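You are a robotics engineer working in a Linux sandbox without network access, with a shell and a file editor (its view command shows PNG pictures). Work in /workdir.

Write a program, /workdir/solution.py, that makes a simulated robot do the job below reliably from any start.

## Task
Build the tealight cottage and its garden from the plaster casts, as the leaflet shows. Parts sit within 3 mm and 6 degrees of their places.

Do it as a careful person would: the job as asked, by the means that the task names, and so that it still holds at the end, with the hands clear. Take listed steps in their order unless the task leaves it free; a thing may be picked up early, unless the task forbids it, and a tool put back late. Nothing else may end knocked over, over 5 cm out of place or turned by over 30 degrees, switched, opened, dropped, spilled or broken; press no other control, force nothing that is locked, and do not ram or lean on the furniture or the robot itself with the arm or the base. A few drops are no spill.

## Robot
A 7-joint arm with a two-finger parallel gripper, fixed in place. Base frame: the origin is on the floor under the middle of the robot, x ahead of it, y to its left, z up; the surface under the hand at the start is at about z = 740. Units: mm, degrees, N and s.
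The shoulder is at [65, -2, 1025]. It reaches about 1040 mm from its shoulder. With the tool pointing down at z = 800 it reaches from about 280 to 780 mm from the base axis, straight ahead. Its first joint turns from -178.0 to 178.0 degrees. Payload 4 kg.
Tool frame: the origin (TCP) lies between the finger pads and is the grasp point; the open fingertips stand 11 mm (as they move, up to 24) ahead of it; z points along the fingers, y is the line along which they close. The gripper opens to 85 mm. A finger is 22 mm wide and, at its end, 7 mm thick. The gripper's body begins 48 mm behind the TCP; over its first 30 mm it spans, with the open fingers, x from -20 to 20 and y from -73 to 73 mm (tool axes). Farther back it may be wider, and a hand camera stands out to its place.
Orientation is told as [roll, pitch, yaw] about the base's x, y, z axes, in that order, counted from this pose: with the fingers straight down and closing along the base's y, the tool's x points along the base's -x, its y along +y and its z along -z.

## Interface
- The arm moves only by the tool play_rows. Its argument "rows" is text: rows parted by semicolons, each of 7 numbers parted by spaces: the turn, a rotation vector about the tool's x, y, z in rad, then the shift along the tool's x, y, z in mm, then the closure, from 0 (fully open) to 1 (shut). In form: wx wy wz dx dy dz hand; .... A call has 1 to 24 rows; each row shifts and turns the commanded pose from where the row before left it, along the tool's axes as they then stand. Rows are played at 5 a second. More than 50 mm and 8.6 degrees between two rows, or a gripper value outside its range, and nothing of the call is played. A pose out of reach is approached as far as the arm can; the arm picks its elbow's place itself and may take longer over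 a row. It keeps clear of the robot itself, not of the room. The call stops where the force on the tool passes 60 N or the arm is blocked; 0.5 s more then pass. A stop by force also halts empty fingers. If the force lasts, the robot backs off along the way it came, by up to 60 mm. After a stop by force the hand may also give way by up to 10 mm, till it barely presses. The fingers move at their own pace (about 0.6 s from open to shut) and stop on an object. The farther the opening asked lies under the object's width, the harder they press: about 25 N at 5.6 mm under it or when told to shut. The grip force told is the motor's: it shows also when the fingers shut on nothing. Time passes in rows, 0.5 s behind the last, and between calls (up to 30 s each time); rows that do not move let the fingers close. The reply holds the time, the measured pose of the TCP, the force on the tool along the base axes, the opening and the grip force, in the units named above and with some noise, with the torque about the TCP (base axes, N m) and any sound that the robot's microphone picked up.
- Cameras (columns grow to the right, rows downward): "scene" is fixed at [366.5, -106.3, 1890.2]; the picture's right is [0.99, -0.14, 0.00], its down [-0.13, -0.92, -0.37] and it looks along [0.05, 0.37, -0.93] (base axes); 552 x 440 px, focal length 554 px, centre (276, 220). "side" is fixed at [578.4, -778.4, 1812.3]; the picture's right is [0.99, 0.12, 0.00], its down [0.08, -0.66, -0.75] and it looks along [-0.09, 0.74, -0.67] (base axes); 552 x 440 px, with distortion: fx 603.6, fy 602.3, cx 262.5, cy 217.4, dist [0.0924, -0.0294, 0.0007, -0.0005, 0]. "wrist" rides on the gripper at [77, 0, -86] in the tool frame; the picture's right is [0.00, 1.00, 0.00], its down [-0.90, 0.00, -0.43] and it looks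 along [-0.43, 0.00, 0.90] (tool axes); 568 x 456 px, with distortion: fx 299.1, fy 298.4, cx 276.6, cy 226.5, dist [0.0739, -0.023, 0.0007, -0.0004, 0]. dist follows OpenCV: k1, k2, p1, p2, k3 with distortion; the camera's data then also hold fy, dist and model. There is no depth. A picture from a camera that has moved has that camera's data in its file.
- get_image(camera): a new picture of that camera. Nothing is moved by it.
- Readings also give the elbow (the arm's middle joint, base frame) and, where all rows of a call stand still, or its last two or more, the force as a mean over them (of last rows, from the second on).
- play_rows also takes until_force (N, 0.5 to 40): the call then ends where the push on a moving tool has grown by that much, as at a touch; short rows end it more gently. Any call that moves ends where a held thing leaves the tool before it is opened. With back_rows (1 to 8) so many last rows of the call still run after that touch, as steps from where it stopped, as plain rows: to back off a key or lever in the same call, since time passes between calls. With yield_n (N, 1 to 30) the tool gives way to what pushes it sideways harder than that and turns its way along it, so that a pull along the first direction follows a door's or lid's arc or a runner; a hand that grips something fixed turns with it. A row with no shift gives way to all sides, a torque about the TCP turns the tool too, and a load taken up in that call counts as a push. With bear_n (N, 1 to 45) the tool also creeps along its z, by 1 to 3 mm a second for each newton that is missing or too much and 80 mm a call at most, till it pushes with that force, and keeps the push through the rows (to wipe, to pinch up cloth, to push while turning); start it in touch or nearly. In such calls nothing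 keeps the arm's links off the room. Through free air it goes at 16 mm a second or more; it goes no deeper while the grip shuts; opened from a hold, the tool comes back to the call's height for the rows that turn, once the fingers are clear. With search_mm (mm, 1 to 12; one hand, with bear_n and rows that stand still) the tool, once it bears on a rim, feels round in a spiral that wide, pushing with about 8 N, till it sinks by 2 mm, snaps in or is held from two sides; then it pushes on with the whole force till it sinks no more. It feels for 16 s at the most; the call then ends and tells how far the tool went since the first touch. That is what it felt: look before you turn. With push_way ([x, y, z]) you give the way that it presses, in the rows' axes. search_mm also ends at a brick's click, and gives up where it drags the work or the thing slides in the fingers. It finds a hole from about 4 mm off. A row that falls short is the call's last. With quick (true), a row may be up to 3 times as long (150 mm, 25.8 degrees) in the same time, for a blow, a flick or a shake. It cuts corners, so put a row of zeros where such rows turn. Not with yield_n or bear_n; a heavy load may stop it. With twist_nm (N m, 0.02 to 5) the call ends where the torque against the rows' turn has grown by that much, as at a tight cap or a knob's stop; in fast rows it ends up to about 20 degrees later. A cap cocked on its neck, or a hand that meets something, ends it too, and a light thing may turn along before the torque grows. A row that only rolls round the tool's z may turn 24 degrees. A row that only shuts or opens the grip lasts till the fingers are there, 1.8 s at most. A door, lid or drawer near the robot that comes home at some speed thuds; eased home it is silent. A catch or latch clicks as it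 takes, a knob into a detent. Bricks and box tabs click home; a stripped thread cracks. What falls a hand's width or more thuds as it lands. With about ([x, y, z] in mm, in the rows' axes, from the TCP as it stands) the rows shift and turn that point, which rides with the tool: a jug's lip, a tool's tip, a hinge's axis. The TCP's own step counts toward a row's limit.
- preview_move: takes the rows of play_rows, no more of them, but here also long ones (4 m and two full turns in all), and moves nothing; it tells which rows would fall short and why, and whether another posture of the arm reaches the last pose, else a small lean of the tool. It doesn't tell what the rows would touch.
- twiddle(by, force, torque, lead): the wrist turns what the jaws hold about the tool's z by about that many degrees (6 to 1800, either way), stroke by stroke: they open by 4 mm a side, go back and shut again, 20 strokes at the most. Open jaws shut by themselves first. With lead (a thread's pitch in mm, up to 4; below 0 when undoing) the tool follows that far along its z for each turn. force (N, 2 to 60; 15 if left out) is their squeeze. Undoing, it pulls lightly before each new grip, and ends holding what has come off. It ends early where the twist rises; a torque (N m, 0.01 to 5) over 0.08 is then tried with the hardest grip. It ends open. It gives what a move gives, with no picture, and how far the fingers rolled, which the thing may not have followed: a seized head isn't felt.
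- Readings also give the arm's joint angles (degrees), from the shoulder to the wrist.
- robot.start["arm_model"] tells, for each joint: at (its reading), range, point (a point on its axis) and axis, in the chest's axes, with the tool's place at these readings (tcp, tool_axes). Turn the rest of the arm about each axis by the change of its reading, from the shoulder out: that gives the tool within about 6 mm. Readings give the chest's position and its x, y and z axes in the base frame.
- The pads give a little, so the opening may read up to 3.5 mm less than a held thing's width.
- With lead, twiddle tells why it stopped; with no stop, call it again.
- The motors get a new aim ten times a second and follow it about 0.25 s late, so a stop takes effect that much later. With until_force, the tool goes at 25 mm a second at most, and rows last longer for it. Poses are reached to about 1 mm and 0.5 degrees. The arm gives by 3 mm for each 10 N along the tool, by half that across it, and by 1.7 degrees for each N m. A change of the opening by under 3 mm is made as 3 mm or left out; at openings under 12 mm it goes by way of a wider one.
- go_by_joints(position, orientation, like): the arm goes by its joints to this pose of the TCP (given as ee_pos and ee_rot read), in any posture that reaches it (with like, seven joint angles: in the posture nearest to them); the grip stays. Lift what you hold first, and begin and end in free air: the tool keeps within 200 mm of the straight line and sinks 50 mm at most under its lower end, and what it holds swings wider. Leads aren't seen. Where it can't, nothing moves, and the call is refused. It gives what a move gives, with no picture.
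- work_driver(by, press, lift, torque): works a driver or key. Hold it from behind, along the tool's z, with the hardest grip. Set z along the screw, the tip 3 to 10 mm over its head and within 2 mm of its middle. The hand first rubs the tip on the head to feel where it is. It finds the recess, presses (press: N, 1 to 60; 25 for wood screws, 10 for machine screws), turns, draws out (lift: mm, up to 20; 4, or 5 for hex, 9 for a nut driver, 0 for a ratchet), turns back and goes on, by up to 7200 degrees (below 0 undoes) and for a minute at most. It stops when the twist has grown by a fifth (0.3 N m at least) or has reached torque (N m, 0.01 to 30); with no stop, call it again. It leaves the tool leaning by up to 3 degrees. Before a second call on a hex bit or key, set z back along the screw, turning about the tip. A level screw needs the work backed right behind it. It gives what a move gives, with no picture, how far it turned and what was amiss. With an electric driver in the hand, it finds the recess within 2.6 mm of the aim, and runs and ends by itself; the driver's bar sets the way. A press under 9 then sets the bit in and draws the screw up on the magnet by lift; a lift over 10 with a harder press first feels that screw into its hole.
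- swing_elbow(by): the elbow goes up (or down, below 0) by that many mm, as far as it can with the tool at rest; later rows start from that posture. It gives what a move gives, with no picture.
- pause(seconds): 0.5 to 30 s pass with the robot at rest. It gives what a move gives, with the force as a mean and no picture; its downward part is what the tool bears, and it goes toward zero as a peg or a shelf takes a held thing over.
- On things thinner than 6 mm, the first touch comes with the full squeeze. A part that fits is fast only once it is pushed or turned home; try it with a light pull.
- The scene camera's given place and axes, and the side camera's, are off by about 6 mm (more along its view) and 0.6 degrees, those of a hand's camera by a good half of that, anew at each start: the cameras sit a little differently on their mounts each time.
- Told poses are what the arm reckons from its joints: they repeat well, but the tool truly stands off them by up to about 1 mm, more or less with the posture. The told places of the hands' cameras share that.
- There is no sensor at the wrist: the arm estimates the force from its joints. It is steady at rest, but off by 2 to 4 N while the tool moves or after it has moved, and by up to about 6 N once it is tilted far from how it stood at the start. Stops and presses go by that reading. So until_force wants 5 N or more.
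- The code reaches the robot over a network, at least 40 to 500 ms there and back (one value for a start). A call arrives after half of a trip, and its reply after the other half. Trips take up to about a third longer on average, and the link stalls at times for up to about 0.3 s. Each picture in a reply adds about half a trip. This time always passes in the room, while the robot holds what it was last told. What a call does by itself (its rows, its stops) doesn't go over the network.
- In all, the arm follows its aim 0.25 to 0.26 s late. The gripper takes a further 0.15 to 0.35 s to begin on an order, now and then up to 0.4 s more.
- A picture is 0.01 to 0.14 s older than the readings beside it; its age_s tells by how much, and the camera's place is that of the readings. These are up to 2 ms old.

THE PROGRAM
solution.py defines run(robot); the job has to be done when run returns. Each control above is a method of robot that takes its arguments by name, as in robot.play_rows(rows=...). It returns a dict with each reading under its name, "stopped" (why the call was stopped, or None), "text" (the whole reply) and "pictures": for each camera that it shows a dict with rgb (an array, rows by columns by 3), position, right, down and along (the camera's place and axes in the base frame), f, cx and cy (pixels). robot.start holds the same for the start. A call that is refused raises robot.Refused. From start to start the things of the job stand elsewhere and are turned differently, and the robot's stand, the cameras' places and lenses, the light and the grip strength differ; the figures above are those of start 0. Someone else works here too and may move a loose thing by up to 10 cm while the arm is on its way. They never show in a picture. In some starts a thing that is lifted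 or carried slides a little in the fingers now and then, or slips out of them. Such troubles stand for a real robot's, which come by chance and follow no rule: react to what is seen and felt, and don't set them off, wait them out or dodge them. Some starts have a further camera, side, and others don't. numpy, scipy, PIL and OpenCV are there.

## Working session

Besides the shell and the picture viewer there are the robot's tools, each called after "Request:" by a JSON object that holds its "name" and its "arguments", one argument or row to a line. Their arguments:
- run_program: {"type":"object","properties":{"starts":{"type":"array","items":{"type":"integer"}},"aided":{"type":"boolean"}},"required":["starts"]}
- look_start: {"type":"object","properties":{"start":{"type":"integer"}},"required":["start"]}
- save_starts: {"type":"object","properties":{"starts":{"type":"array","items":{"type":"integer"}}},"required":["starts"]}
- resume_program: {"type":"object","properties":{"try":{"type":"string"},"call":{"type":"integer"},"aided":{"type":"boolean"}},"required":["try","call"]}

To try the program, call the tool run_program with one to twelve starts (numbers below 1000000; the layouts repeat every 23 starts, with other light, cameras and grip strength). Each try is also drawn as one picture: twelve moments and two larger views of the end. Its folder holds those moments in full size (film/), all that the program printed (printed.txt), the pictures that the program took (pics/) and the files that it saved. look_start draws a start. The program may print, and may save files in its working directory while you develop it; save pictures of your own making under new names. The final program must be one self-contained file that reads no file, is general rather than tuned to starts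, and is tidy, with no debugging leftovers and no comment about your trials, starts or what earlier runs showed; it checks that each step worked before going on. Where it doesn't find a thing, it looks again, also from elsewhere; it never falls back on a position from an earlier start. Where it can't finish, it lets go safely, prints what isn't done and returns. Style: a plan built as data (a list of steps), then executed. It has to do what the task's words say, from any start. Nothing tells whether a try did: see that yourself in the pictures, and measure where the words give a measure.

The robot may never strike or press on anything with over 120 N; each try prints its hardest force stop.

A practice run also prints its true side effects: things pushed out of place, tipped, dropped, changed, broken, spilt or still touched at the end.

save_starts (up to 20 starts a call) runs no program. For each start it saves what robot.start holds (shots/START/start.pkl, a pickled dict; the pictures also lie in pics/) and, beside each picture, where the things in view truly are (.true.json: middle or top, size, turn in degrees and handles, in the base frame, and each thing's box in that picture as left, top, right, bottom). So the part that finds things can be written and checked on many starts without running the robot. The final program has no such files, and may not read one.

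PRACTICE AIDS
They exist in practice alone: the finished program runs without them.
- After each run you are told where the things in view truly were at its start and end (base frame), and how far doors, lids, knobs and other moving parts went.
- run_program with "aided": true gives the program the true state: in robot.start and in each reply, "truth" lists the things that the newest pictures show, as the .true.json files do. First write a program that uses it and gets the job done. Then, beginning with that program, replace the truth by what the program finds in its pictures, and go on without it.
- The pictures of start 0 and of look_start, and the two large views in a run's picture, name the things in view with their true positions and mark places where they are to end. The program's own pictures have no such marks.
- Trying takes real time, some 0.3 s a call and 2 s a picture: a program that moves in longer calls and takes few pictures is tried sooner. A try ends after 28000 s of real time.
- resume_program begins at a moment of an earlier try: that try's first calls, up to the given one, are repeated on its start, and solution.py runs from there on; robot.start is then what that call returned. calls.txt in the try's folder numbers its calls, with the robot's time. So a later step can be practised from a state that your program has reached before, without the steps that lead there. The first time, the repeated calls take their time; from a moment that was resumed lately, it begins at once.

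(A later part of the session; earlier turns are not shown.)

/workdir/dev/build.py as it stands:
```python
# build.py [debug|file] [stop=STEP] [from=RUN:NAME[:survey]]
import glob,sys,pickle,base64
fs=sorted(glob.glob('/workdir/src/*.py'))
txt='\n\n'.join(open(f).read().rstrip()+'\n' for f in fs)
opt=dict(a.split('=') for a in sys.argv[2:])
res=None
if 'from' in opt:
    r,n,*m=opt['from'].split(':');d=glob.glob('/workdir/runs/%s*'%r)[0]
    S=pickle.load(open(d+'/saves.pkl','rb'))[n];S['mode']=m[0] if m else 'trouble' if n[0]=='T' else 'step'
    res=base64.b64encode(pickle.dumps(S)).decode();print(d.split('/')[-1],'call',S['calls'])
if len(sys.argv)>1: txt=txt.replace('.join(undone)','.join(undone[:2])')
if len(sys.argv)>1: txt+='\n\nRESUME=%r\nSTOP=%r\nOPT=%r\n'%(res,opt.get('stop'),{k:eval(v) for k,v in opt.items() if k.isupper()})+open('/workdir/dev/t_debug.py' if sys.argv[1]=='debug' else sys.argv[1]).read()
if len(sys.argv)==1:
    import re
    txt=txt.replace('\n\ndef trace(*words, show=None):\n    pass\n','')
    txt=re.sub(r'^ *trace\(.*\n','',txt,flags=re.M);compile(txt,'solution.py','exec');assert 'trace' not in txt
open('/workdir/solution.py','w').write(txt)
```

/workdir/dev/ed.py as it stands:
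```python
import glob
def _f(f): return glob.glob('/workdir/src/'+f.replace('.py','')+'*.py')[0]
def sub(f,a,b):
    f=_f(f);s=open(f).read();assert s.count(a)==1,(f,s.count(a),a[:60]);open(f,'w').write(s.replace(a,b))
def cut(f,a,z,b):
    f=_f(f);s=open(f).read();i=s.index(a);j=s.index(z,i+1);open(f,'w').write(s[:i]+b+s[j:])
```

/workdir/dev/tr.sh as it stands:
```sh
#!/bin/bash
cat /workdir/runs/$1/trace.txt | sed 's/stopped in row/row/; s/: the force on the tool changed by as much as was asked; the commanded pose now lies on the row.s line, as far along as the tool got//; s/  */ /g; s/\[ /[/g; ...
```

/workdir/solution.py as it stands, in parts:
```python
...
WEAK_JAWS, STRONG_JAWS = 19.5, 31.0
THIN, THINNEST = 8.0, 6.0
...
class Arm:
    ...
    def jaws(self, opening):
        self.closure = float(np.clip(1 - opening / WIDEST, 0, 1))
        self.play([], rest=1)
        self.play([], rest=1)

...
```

```bash
cd /workdir && cat src/d_hand.py
```

```text
# ---------------------------------------------------------------- the hand and the arm

CAMERA_MOUNT = pose((76.6, 0, -86.4), spin((0, -25.5, 0)) @ spin((0, 0, 90)))
WIDEST = 85.0
PAD_WIDTH, PAD_LENGTH = 22.0, 37.3
SHIFT_STEP, TURN_STEP = 1.0, 0.5
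FAINT_TOUCH, LIGHT_HOLD = (0.4, 2.2), (3.6, np.inf)
LEAST_SQUEEZE, FIRM_SQUEEZE = 1.4, 14.0
WEAK_JAWS, STRONG_JAWS = 19.5, 31.0
THIN, THINNEST = 8.0, 6.0


def fingertips(opening):
    """How far the fingertips stand ahead of the TCP; the fingers swing on links."""
    return np.sqrt(57.5 ** 2 - (opening / 2 - 5.7) ** 2) - 33.2


def link(a, b, radius, width):
    """A bar between two pivots in y and z."""
    angles = np.arange(8) * np.pi / 4
    return prism([(y + radius * np.cos(t), z + radius * np.sin(t)) for y, z in (a, b) for t in angles], width)


def pad_outline(opening):
    """A pad's face in the tool's x and z."""
    tip, edge = fingertips(opening), PAD_WIDTH / 2
    half = [(edge, tip - PAD_LENGTH), (edge, tip - 3.6), (edge - 1.1, tip - 1.1), (edge - 3.6, tip)]
    return np.array(half + [(-x, z) for x, z in half[::-1]])


@lru_cache(maxsize=None)
def hand_shape(opening):
    """The gripper at a whole-numbered opening, with its cameras and the wrist."""
    tip, y = fingertips(opening), opening / 2
    swing = 0.8 * (1 - opening / WIDEST)
    elbow = (30.6 + 31.5 * np.cos(swing) + 4.1 * np.sin(swing), -83.5 + 31.5 * np.sin(swing) - 4.1 * np.cos(swing))
    finger = [Solid([(x, y + thick, z) for x, z in pad_outline(opening) for thick in (0, 6.6)]),
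              box(15, (y + 6.6, y + 13.5), (tip - 40, tip - 5)),
              link((y + 8, tip - 44.5), (y + 24, tip - 51), 6.5, 28),
              link((y + 25.5, tip - 51), elbow, 7.5, 26),
              link((y + 8, tip - 44.5), (13.2, -77.5), 6.5, 39)]
    body = [prism([(-16, -50), (16, -50), (-43, -85), (43, -85), (-38, -108), (38, -108)], 36),
            lathe([(38, -105), (39, -262)], sides=12), lathe([(60, -258), (60, -360)], sides=12),
            box((-55, -30), 36, (-125, -86)), box((30, 82), 94, (-170, -144)), box((35, 70), 12, (-130, -102)),
            box(27, 27, (-28, -2)).moved(CAMERA_MOUNT)]
    return Shape(finger + [s.moved(turn(z=180)) for s in finger] + body, step=4.0)


@lru_cache(maxsize=None)
def finger_screen(opening):
    """The fingers, slightly enlarged, as they block the hand camera's view."""
    solids = hand_shape(opening).solids[:11]
    return Shape([Solid(s.points + 0.7 * np.sign(s.points - s.points.mean(0))) for s in solids])


# The stretch left in the arm, the wrist's distance from the first axis and its angle from straight ahead,
# the elbow's height, the wrist's bend (in all, and in the arm's plane) and the last joint's roll.
Posture = namedtuple("Posture", "slack radius swing elbow bend nod roll")


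class Trouble(Exception):
    """A step has gone wrong in a way that a fresh look and another attempt may mend; `thing` is the one at fault."""

    def __init__(self, words, thing=None):
        super().__init__(words)
        self.thing = thing


class Arm:
    """Moves the tool, and keeps its last measured pose."""

    def __init__(self, robot):
        self.robot = robot
        model = robot.start["arm_model"]
        joints = np.array(model["point"]) + robot.start["chest position"]
        self.shoulder = np.r_[joints[0, :2], joints[1, 2]]
        self.upper, self.fore = np.linalg.norm(joints[3] - joints[1]), np.linalg.norm(joints[5] - joints[3])
        self.wrist = np.linalg.norm(np.subtract(model["tcp"], model["point"][5]))
        self.correction = np.eye(4)
        self.bias = np.zeros(3)
        self.closure, self.strength = 0.0, np.inf
        self.note(robot.start)

    def note(self, reply):
        self.pose = pose(np.array(reply["ee_pos"]) + self.bias, from_euler(reply["ee_rot"]))
        self.opening, self.squeeze = reply["opening"], reply["finger_force"]
        _, upright, swivel, _, _, bend, self.roll = reply["joint angles"]
        self.twisted = upright < -30 or abs(swivel) > 70 or bend < 5 or "near the robot" in (reply.get("stopped") or "")
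        self.elbow = reply["elbow"][2]

    def look(self):
        """A picture from the hand; it also tells the tool's pose more finely than the readings do."""
        view = View(self.robot.get_image(camera="wrist")["pictures"]["wrist"], self.correction)
        view.tool, view.opening = view.told @ inv(CAMERA_MOUNT), self.opening
        view.screens = [(finger_screen(int(round(self.opening))), view.tool)]
        self.bias = self.bias + view.tool[:3, 3] - self.pose[:3, 3]
        self.pose = view.tool
        return view

    def posture(self, T):
        """How the arm stands at some poses, with its elbow up."""
        T = np.asarray(T)
        z = T[..., :3, 2]
        span = T[..., :3, 3] - self.wrist * z - self.shoulder
        length = np.linalg.norm(span, axis=-1, keepdims=True)
        along = span / length
        above = unit(UP - along * along[..., 2:])
        cosine = np.clip((self.fore ** 2 + length ** 2 - self.upper ** 2) / (2 * self.fore * length), -1, 1)
        forearm = along * cosine - above * np.sqrt(1 - cosine ** 2)
        hinge = np.cross(forearm, z)
        straight = (forearm * z).sum(-1)
        return Posture(slack=self.upper + self.fore - length[..., 0],
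                       radius=np.linalg.norm(span[..., :2], axis=-1),
                       swing=np.degrees(np.abs(np.arctan2(span[..., 1], span[..., 0]))),
                       elbow=self.shoulder[2] + span[..., 2] - self.fore * forearm[..., 2],
                       bend=np.degrees(np.arccos(np.clip(straight, -1, 1))),
                       nod=np.degrees(np.arctan2((hinge * np.cross(above, along)).sum(-1), straight)),
                       roll=np.degrees(np.arctan2((hinge * T[..., :3, 0]).sum(-1), -(hinge * T[..., :3, 1]).sum(-1))))

    def strain(self, T):
        """How awkward poses are for the arm: 0 if easy, infinite if out of its reach or apt to flip the wrist."""
        slack, radius, swing, _, bend, nod, roll = self.posture(T)
        cost = (np.maximum(35 - slack, 0) / 30 + np.maximum(np.abs(roll) - 130, 0) / 30 + np.maximum(swing - 92, 0) / 12
                + np.maximum(bend - 100, 0) / 15 + np.maximum(32 - nod, 0) / 12)
        beyond = (slack < 7) | (slack > 460) | (radius < 130) | (swing > 118) | (bend > 113) | (nod < 12) | (np.abs(roll) > 165)
        return np.where(beyond, np.inf, cost)

    def polar(self, T, roll=None):
        """A pose as azimuth, radius, height, the tool's lean (two numbers) and its twist."""
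        v = T[:3, 3] - self.shoulder
        local = spin((0, 0, -heading(v))) @ T[:3, :3]
        tilt = unit(np.cross(-UP, local[:, 2])) * np.degrees(np.arccos(np.clip(-local[2, 2], -1, 1)))
        twist = heading((spin(-tilt) @ local)[:, 0])
        roll = float(self.posture(T).roll) if roll is None else roll
        return np.array([heading(v), np.hypot(*v[:2]), T[2, 3], tilt[0], tilt[1], roll + wrap(twist - roll)])

    def from_polar(self, q):
        around = spin((0, 0, q[0]))
        return pose(np.r_[self.shoulder[:2] + q[1] * around[:2, 0], q[2]],
                    around @ spin((q[3], q[4], 0)) @ spin((0, 0, q[5] + 180)) @ TOOL_DOWN)

    def arc(self, start, goal, roll=None, pace=1.0):
        """Poses round the robot from one pose to another, which keep the last joint within its range."""
        a, b = self.polar(start, roll), self.polar(goal)
        d = b - a
        distance = np.linalg.norm([np.radians(d[0]) * max(a[1], b[1]), d[1], d[2]])
        angle = abs(d[0] + d[5]) + 2 * np.hypot(d[3], d[4]) + abs(d[0]) * np.radians(max(np.hypot(*a[3:5]), np.hypot(*b[3:5])))
        return [self.from_polar(a + d * t) for t in eased(max(distance / 45, angle / 7.8) / pace)]

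    def within_reach(self, T):
        """The pose, drawn toward the robot and tipped outward as far as the arm's length and its wrist require."""
        inward = unit((self.shoulder - T[:3, 3]) * (1, 1, 0))
        for _ in range(4):
            slack, _, _, _, bend, _, _ = self.posture(T)
            T = shift(*inward * max(9 - slack, 0)) @ about(T[:3, 3], 0.6 * max(bend - 114, 0) * np.cross(UP, inward)) @ T
        return T

    def rows(self, start, poses):
        """The text of the rows; what rounding takes from one row is given to the next."""
        rows = []
        for T in poses:
            d = offset(start, T)
            way, turned = d[:3].round(1), np.radians(d[3:]).round(3)
            start = start @ nudge(np.r_[way, np.degrees(turned)])
            rows.append("%.3f %.3f %.3f %.1f %.1f %.1f %.3f" % (*turned, *way, self.closure))
        return ";".join(rows)

    def play(self, poses, rest=0, **options):
        """Runs through poses and stands still for some rows. Returns why the arm stopped early, if it did."""
        start = self.pose
        poses = list(poses) + [(list(poses) or [start])[-1]] * rest
        for chunk in np.array_split(np.arange(len(poses)), -(-len(poses) // 24)):
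            part = [poses[i] for i in chunk]
            reply = self.robot.play_rows(rows=self.rows(start, part), **options)
            self.note(reply)
            start = part[-1]
            if reply["stopped"]:
                return reply["stopped"]
            if not options and self.short_of(start):
                self.raise_elbow()
                self.note(self.robot.play_rows(rows=self.rows(self.pose, line(self.pose, start, 15)[:24])))
                if self.short_of(start):
                    return "fell short"
        return None

    def short_of(self, goal):
        miss = offset(goal, self.pose)
        return np.linalg.norm(miss[:3]) > 12 or np.linalg.norm(miss[3:]) > 4

    def move(self, poses, rest=1, **options):
        stopped = self.play(poses, rest, **options)
        if stopped:
            raise Trouble(f"the arm stopped: {stopped}")

    def nearest(self, goal, points, weights, way):
        """The arm moves by whole steps only. This is the pose among them that best brings some points on the
        tool onto the lines through their goals; a slight lean makes up for a fraction of a step."""
        now, wanted = euler(self.pose), apply(goal, points)
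        steps = np.round(wrap(euler(goal) - now) / TURN_STEP) + list(itertools.product(range(-2, 3), repeat=3))
        options = []
        for angles in now + TURN_STEP * steps:
            T = pose(self.pose[:3, 3], from_euler(angles))
            needed = np.average(wanted - apply(T, points), axis=0, weights=weights)
            T = shift(*np.round(needed / SHIFT_STEP) * SHIFT_STEP) @ T
            options.append((stray(T, goal, points, weights, way) ** 2 + (0.12 * np.linalg.norm(offset(goal, T)[3:])) ** 2, T))
        return min(options, key=lambda option: option[0])[1]

    def jaws(self, opening):
        self.closure = float(np.clip(1 - opening / WIDEST, 0, 1))
        self.play([], rest=1)
        self.play([], rest=1)

    def gauge_strength(self):
        """Shuts the empty jaws to learn how strong they are."""
        self.jaws(0)
        self.strength = self.squeeze
        self.jaws(WIDEST)

    def may_crush(self, width):
        """On the thinnest parts the jaws squeeze harder than on any others."""
        return width <= THINNEST and self.strength > STRONG_JAWS

    def touch(self, width, run_up, least, most):
        """Closes just onto a part, over again till the pads press as wanted; the jaws stop a little differently each time."""
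        under = 0.3
        for _ in range(16):
            self.jaws(width + run_up)
            self.jaws(width - under)
            if least < self.squeeze < most:
                return
            under = min(under + 0.05, 0.9) if self.squeeze <= least else 0.3

    def grip(self, width):
        """Closes on a part. All but weak jaws could crush plaster, so they touch it first and then tighten by steps.

        A thin part gets their whole strength all the same, but hardly more if the touch was faint.
        The thinnest parts strong jaws hold by a touch alone.
        """
        if self.strength < WEAK_JAWS:
            return self.jaws(0)
        if self.may_crush(width):
            return self.touch(width, 4.6, *LIGHT_HOLD)
        if self.strength > STRONG_JAWS and width <= THIN:
            self.touch(width, 3.2, *FAINT_TOUCH)
        else:
            self.jaws(width - 0.4)
        for under in (3.5, 6.6, width):
            if self.squeeze < FIRM_SQUEEZE:
                self.jaws(width - under)

    @property
    def carries(self):
        return self.squeeze > LEAST_SQUEEZE and self.opening > 2

    def holds(self, width):
        return self.carries and abs(self.opening + 1 - width) < 4

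    def raise_elbow(self):
        """The elbow drifts sideways as the arm moves; this puts it back up."""
        sag = float(self.posture(self.pose).elbow - self.elbow)
        if sag > 8:
            self.note(self.robot.swing_elbow(by=round(sag) + 10))
            trace("elbow", round(sag), round(float(self.posture(self.pose).elbow - self.elbow)))

    def unwind(self):
        """Brings an arm that has got into a twisted posture back to a plain one, high over the table."""
        azimuth = np.clip(self.polar(self.pose)[0], -75, 75)
        for radius in (480, 400, 560, 480):
            T = self.from_polar([azimuth, radius, 1120, 0, 0, 0])
            with contextlib.suppress(self.robot.Refused):
                return self.note(self.robot.go_by_joints(position=T[:3, 3].tolist(), orientation=euler(T).tolist(),
                                                         like=[azimuth, 20, 0, 75, 0, 85, 0]))
            self.raise_elbow()
            self.play(self.arc(self.pose, T, self.roll)[:6], rest=1)
        raise Trouble("the arm is stuck in its posture")


def euler(T):
    return Rotation.from_matrix(T[:3, :3] @ TOOL_DOWN).as_euler("xyz", degrees=True)


def from_euler(angles):
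    return Rotation.from_euler("xyz", angles, degrees=True).as_matrix() @ TOOL_DOWN


def stray(T, goal, points, weights, way):
    """How far some points on the tool lie beside the lines through their goals, as a root mean square."""
    beside = np.cross(apply(T, points) - apply(goal, points), way)
    return np.sqrt(np.average((beside ** 2).sum(1), weights=weights))


def line(start, goal, step=25.0):
    d = offset(start, goal)
    rows = max(np.linalg.norm(d[:3]) / step, np.linalg.norm(d[3:]) / 6)
    return [start @ nudge(d * t) for t in eased(rows)] if rows > 0.01 else []


def eased(rows):
    """Shares of a way, row by row, that start and end softly; no step is longer than 1 / rows."""
    count = int(np.ceil(rows))
    steps = np.ones(max(count, 1)) if count < 2 else np.r_[0.3, 0.7, np.ones(count - 2), 0.65, 0.35, 0.1]
    return np.cumsum(steps) / steps.sum()
```

```bash
cd /workdir && grep -n "may_crush\|CRUSH_COST\|STRONG_JAWS\|WEAK_JAWS" src/*.py && cat dev/gr.py && cat dev/ev.sh
```

```text
src/d_hand.py:9:WEAK_JAWS, STRONG_JAWS = 19.5, 31.0
src/d_hand.py:219:    def may_crush(self, width):
src/d_hand.py:221:        return width <= THINNEST and self.strength > STRONG_JAWS
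src/d_hand.py:239:        if self.strength < WEAK_JAWS:
src/d_hand.py:241:        if self.may_crush(width):
src/d_hand.py:243:        if self.strength > STRONG_JAWS and width <= THIN:
src/f_plan.py:6:CRUSH_COST = 2.2
src/f_plan.py:132:        return costs + [[CRUSH_COST * self.arm.may_crush(grasp.width)] for grasp in options]
import pickle,sys,glob
for d in sorted(glob.glob('/workdir/runs/%s*'%sys.argv[1])):
    C=pickle.load(open(d+'/calls.pkl','rb'));out=[];last=None
    for i,(n,k,r) in enumerate(C[:-1]):
        if n!='play_rows': continue
        o=round(85*(1-float(k['rows'].split()[-1])),1)
        if last is not None and o<last and 0.1<o<7 and 'opening' in C[i+1][2]: out.append('%.1f:%.1f'%(o,C[i+1][2]['finger_force']))
        if last is not None and o>14>last: out.append('|')
        last=o
    print(d.split('/')[-1],' '.join(out).replace('| | ','| ').replace('| | ','| '))
#!/bin/bash
# events of all runs with this number
for d in /workdir/runs/$1*; do b=$(basename $d); echo "== $b"; /workdir/dev/tr.sh $b | sed 's/  */ /g; s/\[ /[/g; s/ \]/]/g' | awk '/^STEP/{s=$0;n=0} /^pressed/{n++} /^(TROUBLE|SOUND|STOP|SLID|UNSTEADY|felt|Traceback|cpu)/||/hold SLID/||(/^pressed/&&n>1)||(/^grasp/&&($NF>0||$(NF-1)>0)){if(s)print s; s=""; print "   " substr($0,1,130)}'; done
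```

```bash
cd /workdir && python3 dev/gr.py 057; python3 dev/gr.py 054; cat dev/x33.py; sed -n 95,175p src/f_plan.py
```

```text
057_start62 | 6.5:0.1 3.3:31.2 | 6.5:1.3 3.3:32.8 | 6.5:0.6 3.3:32.2 | 6.5:0.8 3.3:31.1 | 5.6:3.9 2.5:37.2 |
057_start63 | 6.5:0.4 3.3:21.8 | 6.5:1.1 3.3:15.1 | 6.5:0.0 3.3:24.3 | 6.5:0.8 3.3:16.1 | |
057_start64 | 6.5:0.9 3.3:37.7 | 6.5:3.2 6.5:5.6 6.5:4.1 6.5:2.7 6.5:4.7 6.5:4.8 6.5:3.4 6.5:2.7 6.5:2.0 3.3:35.4 | 6.5:2.1 3.3:35.6 | 6.5:0.5 3.3:33.0 | |
057_start65 | 6.5:0.0 6.5:0.6 3.3:32.9 | 6.5:1.3 3.3:33.2 | 6.5:3.4 6.5:2.8 6.5:4.7 6.5:0.1 6.5:1.5 3.3:33.2 | 6.5:3.0 6.5:0.1 6.5:0.0 6.5:0.8 3.3:32.0 | |
057_start66 | 6.5:0.0 3.3:23.4 | 6.5:0.3 3.3:21.6 | 6.5:0.5 3.3:21.3 | 6.5:0.0 3.3:20.6 | |
057_start67 | 6.5:0.3 6.5:3.8 6.5:4.6 6.5:0.1 6.5:4.6 6.5:0.2 6.5:1.1 3.3:19.7 | 6.5:0.1 6.5:4.0 6.5:0.1 6.5:0.2 6.5:2.3 6.5:2.2 6.5:3.6 6.5:4.6 6.5:4.9 6.5:3.7 6.5:2.3 6.5:5.1 6.5:2.9 6.5:0.0 6.5:5.8 6.5:0.1 3.3:39.1 | 6.5:2.3 6.5:2.8 6.5:2.8 6.5:5.4 6.5:0.0 6.5:2.0 3.3:35.9 | 6.5:2.4 6.5:3.6 6.5:0.0 6.5:0.1 6.5:1.2 3.3:18.7 | |
057_start68 | 6.5:0.8 3.3:30.7 | 6.5:1.7 3.3:31.6 | 6.5:1.2 3.3:31.6 | 6.5:1.1 3.3:30.3 | 5.6:2.7 2.5:37.3 |
057_start69 | 6.5:0.1 6.5:2.9 6.5:0.1 6.5:0.5 3.3:33.9 | 6.5:4.3 6.5:0.1 6.5:0.1 6.5:0.9 3.3:19.4 | 6.5:0.0 6.5:0.1 6.5:0.0 6.4:3.0 6.5:3.0 6.5:5.1 6.5:4.3 6.5:0.1 6.5:0.0 6.5:0.3 6.4:2.0 3.3:34.7 | 6.5:2.2 6.5:3.2 6.5:0.0 6.5:0.2 6.5:2.9 6.5:0.1 6.5:0.2 6.5:4.0 6.5:0.1 6.5:2.5 6.5:2.9 6.5:0.1 6.5:1.6 3.3:33.4 | |
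057_start70 | 6.5:0.7 3.3:33.1 | 6.5:1.9 3.3:32.7 | 6.5:0.4 6.5:1.3 3.3:32.7 | 6.5:3.4 6.5:0.5 3.3:31.3 | |
057_start71 | 6.5:0.5 3.3:15.7 | 6.5:0.4 3.3:22.1 | 6.5:0.4 3.3:15.1 | 6.5:0.0 3.3:23.5 | 5.5:0.3 2.4:14.1 | 5.6:1.4 2.5:25.7 | 5.6:0.2 2.5:15.1 |
057_start72 | 6.5:0.0 6.5:0.1 6.5:0.1 6.4:0.2 6.4:2.4 6.5:0.1 6.5:0.0 6.5:0.0 6.4:1.1 3.3:19.8 | 6.5:1.0 3.3:36.2 | 6.5:0.8 3.3:35.8 | 6.5:1.8 3.3:18.7 | |
057_start73 | 6.5:0.2 3.3:32.1 | 6.5:1.6 3.3:33.2 | 6.5:1.7 3.3:33.3 | 6.5:1.1 3.3:32.3 | 5.6:2.0 2.5:38.2 | 5.6:0.0 2.5:38.4 |
054_start1 | 6.5:0.1 6.5:1.9 3.3:35.9 | 6.5:3.0 3.3:23.1 | 6.5:3.1 3.3:36.0 | 6.5:0.1 6.5:2.0 3.3:34.7 | |
054_start109 | 6.5:0.0 6.5:2.1 3.3:34.8 | 6.5:3.0 3.3:35.0 | 6.5:1.8 3.3:34.6 | 6.5:4.0 3.3:34.8 | |
054_start110 | 6.5:3.2 3.3:18.0 | 6.5:0.4 6.5:3.3 3.3:17.7 | 6.5:3.8 3.3:32.3 | 6.5:1.3 3.3:31.1 | |
054_start116 | 6.5:0.2 6.5:0.7 3.3:34.3 | 6.5:0.9 3.3:34.8 | 6.5:0.2 6.5:4.3 3.3:35.6 | 6.5:3.8 3.3:35.3 | |
054_start13 | 6.5:0.0 6.5:1.6 3.3:32.1 | 6.5:1.9 3.3:32.5 | 6.5:0.0 6.5:5.2 3.3:32.7 | 6.5:2.2 3.3:19.8 | |
054_start22 | 6.5:0.1 6.5:3.4 3.3:34.4 | 6.5:1.1 3.3:18.5 | 6.5:2.6 3.3:34.4 | 6.5:0.0 6.5:0.9 3.3:32.7 | |
054_start27 | 6.5:2.8 3.3:19.9 | 6.5:0.1 6.5:2.5 3.3:22.6 | 6.5:0.1 6.5:3.8 3.3:34.3 | 6.5:3.2 3.3:22.1 | 6.5:0.9 3.3:20.8 | |
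054_start43 | 6.5:0.2 6.5:1.1 3.3:32.9 | 6.5:1.1 3.3:32.7 | 6.5:1.4 3.3:33.3 | 6.5:0.9 3.3:31.3 | |
054_start49 | 6.5:0.2 6.5:1.4 3.3:36.1 | 6.5:0.8 3.3:36.3 | 6.5:0.2 6.5:4.1 3.3:19.8 | 6.5:0.1 6.5:0.4 6.5:4.0 3.3:23.2 | | | | |
054_start60 | 6.5:0.4 3.3:20.9 | 6.5:1.2 3.3:20.9 | 6.5:0.5 3.3:21.3 | 6.5:0.5 3.3:19.6 | 5.6:1.5 2.5:24.2 | 5.6:0.7 2.5:23.8 |
054_start61 | | | | | |
054_start9 | 6.5:0.1 6.5:1.9 3.3:34.2 | 6.5:0.8 3.3:33.8 | 6.5:2.4 3.3:34.2 | 6.5:0.3 6.5:2.9 3.3:33.5 | |
import pickle,sys,glob,re,os
rows=[]
for d in sorted(glob.glob('/workdir/runs/0[3-9]*')):
    if not os.path.exists(d+'/calls.pkl'): continue
    C=pickle.load(open(d+'/calls.pkl','rb'));last=None;hist=[]
    try: N=float(re.search(r' N ([\d.]+)',open(d+'/printed.txt').read())[1])
    except Exception: N=0
    steps=[(int(m[2]),m[1]) for m in re.finditer(r'STEP (.*) @(\d+)',open(d+'/trace.txt').read())]
    off=steps[0][0] if steps and steps[0][1]!='tealight' else 0
    for i,(n,k,r) in enumerate(C[:-1]):
        if n!='play_rows' or 'opening' not in C[i+1][2]: continue
        o=round(85*(1-float(k['rows'].split()[-1])),1);q=C[i+1][2]
        if o!=last:
            hist.append((o,q['opening'],q['finger_force']))
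            if last is not None and o<last and 0.1<o<5.2 and N>30.5:
                crash='crash' in r['text']+q['text']
                st=[s for c,s in steps if c<=i+off]
                rows.append((N,d.split('/')[-1],st[-1] if st else '',hist[-2],(o,r['opening'],r['finger_force']),hist[-1][1:],'CRASH' if crash else ''))
        last=o
for r in sorted(rows,key=lambda r:(-r[0],r[2])):
    if r[0]>33 or r[-1]: print(*r)
                tool = pose(between + origin @ plane, np.array([np.cross(side * closing, z), side * closing, z]).T)
                found.append(Grasp(kind, tool, grip.width, apply(inv(tool), between + middle @ plane),
                                   grip.cost + cost + 3 * (1 - area / most) ** 1.5))
    return found


class Station:
    """Where a part is taken or left: its poses there (any will do), the way it is drawn out, and what stands around.

    The tool may lean by about `easy_lean` degrees before that costs much. At the end of the arm's
    reach, the part itself may be tipped toward the robot by one of `tips`, about its point `pivot`;
    the open hand then also has to clear the part as it `stands`.
    """

    def __init__(self, arm, room, poses, lift, easy_lean, tips=(), pivot=STILL, stands=None):
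        self.arm, self.room, self.lift, self.easy_lean, self.stands = arm, room, lift, easy_lean, stands
        outward = (poses[0][:3, 3] - arm.shoulder) * (1, 1, 0)
        tips = [0, *tips] if np.linalg.norm(outward) > arm.upper + arm.fore - 60 and len(poses) <= 4 else [0]
        self.poses = np.array([about(apply(T, pivot), tip * np.cross(unit(outward), UP)) @ T for tip in tips for T in poses])
        self.costs = np.repeat([tip and 0.8 + 0.25 * tip for tip in tips], len(poses))

    def estimate(self, options):
        """Costs by reach, lean and turn alone, for each of some grasps (rows) and each of the poses (columns)."""
        T = self.poses[None] @ np.array([grasp.tool for grasp in options])[:, None]
        widths = np.array([int(grasp.width) for grasp in options])
        leaning = np.degrees(np.arccos(np.clip(-T[..., 2, 2], -1, 1)))
        free = leaning < STEEPEST
        for width in set(widths):
            some, corners = free & (widths == width)[:, None], hand_shape(width).corners
            lowest = (T[some][:, 2, :3] @ corners[ConvexHull(corners).vertices].T).min(1) + T[some][:, 2, 3]
            free[some] = lowest > TABLE + LEAST_GAP
        T, costs = T[free], np.where(free, self.costs + (leaning / self.easy_lean) ** 2, np.inf)
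        turning = np.linalg.norm(T[:, :3, :3] - self.arm.pose[:3, :3], axis=(1, 2))
        backed = T.copy()
        backed[:, :2, 3] -= APPROACH * T[:, :2, 2]
        slack = self.arm.posture([shift(*self.lift) @ T, backed]).slack.min(0)
        costs[free] += np.where(slack > 5, self.arm.strain(T) + np.minimum(turning / 2, 0.15), np.inf)
        return costs + [[CRUSH_COST * self.arm.may_crush(grasp.width)] for grasp in options]

    def choose(self, grasp, estimates, limit=np.inf):
        """The cheapest pose at which the hand has room with this grasp, and its cost."""
        best = (limit, None)
        for k in np.argsort(estimates):
            if estimates[k] >= best[0]:
                break
            T = self.poses[k] @ grasp.tool
            approach = (hand_shape(grasp.opening), T, -APPROACH * T[:3, 2])
            gap = self.room.gap(hand_shape(int(grasp.width)), T, self.lift)
            if gap >= LEAST_GAP:
                gap = self.room.gap(*approach, gap)
            if gap >= LEAST_GAP and self.costs[k] and self.stands:
                gap = min(gap, 3 * Room([self.stands]).gap(*approach, 2.0) - 2 * LEAST_GAP)
            if gap >= LEAST_GAP:
                middle = apply(self.poses[k], grasp.kind.shape.centre) + 0.2 * self.lift
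                blind = self.room.hides(T, [middle]) + self.room.hides(T, middle + SURROUNDINGS)
                cost = estimates[k] + 1.2 * (1 - gap / EASY_GAP) ** 2 + 1.5 * blind
                if cost < best[0]:
                    best = (cost, self.poses[k])
        return best

    def suit(self, grasp):
        return self.choose(grasp, self.estimate([grasp])[0])


Move = namedtuple("Move", "cost grasp source target")


def best_move(kind, source, target, limit):
    """The cheapest grasp that serves at both stations, or None if all cost more than the limit."""
    options = grasps(kind)
    here, there = source.estimate(options), target.estimate(options)
    bounds = here.min(1) + there.min(1) + [grasp.cost for grasp in options]
    best = None
    for n in np.argsort(bounds):
        grasp = options[n]
        if bounds[n] >= limit - 0.1:
            break
        end_cost, end = target.choose(grasp, there[n], limit - grasp.cost - here[n].min())
        start_cost, start = source.choose(grasp, here[n], limit - grasp.cost - end_cost) if end is not None else (0, None)
        if start is not None and grasp.fits:
            limit = grasp.cost + start_cost + end_cost
```

```bash
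cd /workdir && python3 - <<'E'
exec(open('dev/ed.py').read())
sub('d_hand','WEAK_JAWS, STRONG_JAWS = 19.5, 31.0','WEAK_JAWS, MIDDLING_JAWS, STRONG_JAWS = 19.5, 26.0, 31.0')
sub('d_hand','return width <= THINNEST and self.strength > STRONG_JAWS','return width <= THINNEST and self.strength > MIDDLING_JAWS')
sub('d_hand','for _ in range(16):\n            self.jaws(width + run_up)','for _ in range(30):\n            self.jaws(width + run_up)')
sub('d_hand','The thinnest parts strong jaws hold by a touch alone.','Stronger jaws hold the thinnest parts by a touch alone.')
E
python3 dev/build.py debug && python3 dev/lint.py; grep -n "trace(" solution.py | head -3
```

```text
unused local __init__ layer
unused def __getattr__
attrs never read set()
lines 2499 longest 241 over 130: 23
22:def trace(*words, show=None):
831:            trace("elbow", round(sag), round(float(self.posture(self.pose).elbow - self.elbow)))
1201:        trace("slot", n, kind.name, round(best.support, 2), np.round([f[1].evidence for f in fits]), offset(place, best.T).round(1), round(pallor(Thing(kind, best.T), rack, views), 2))
```

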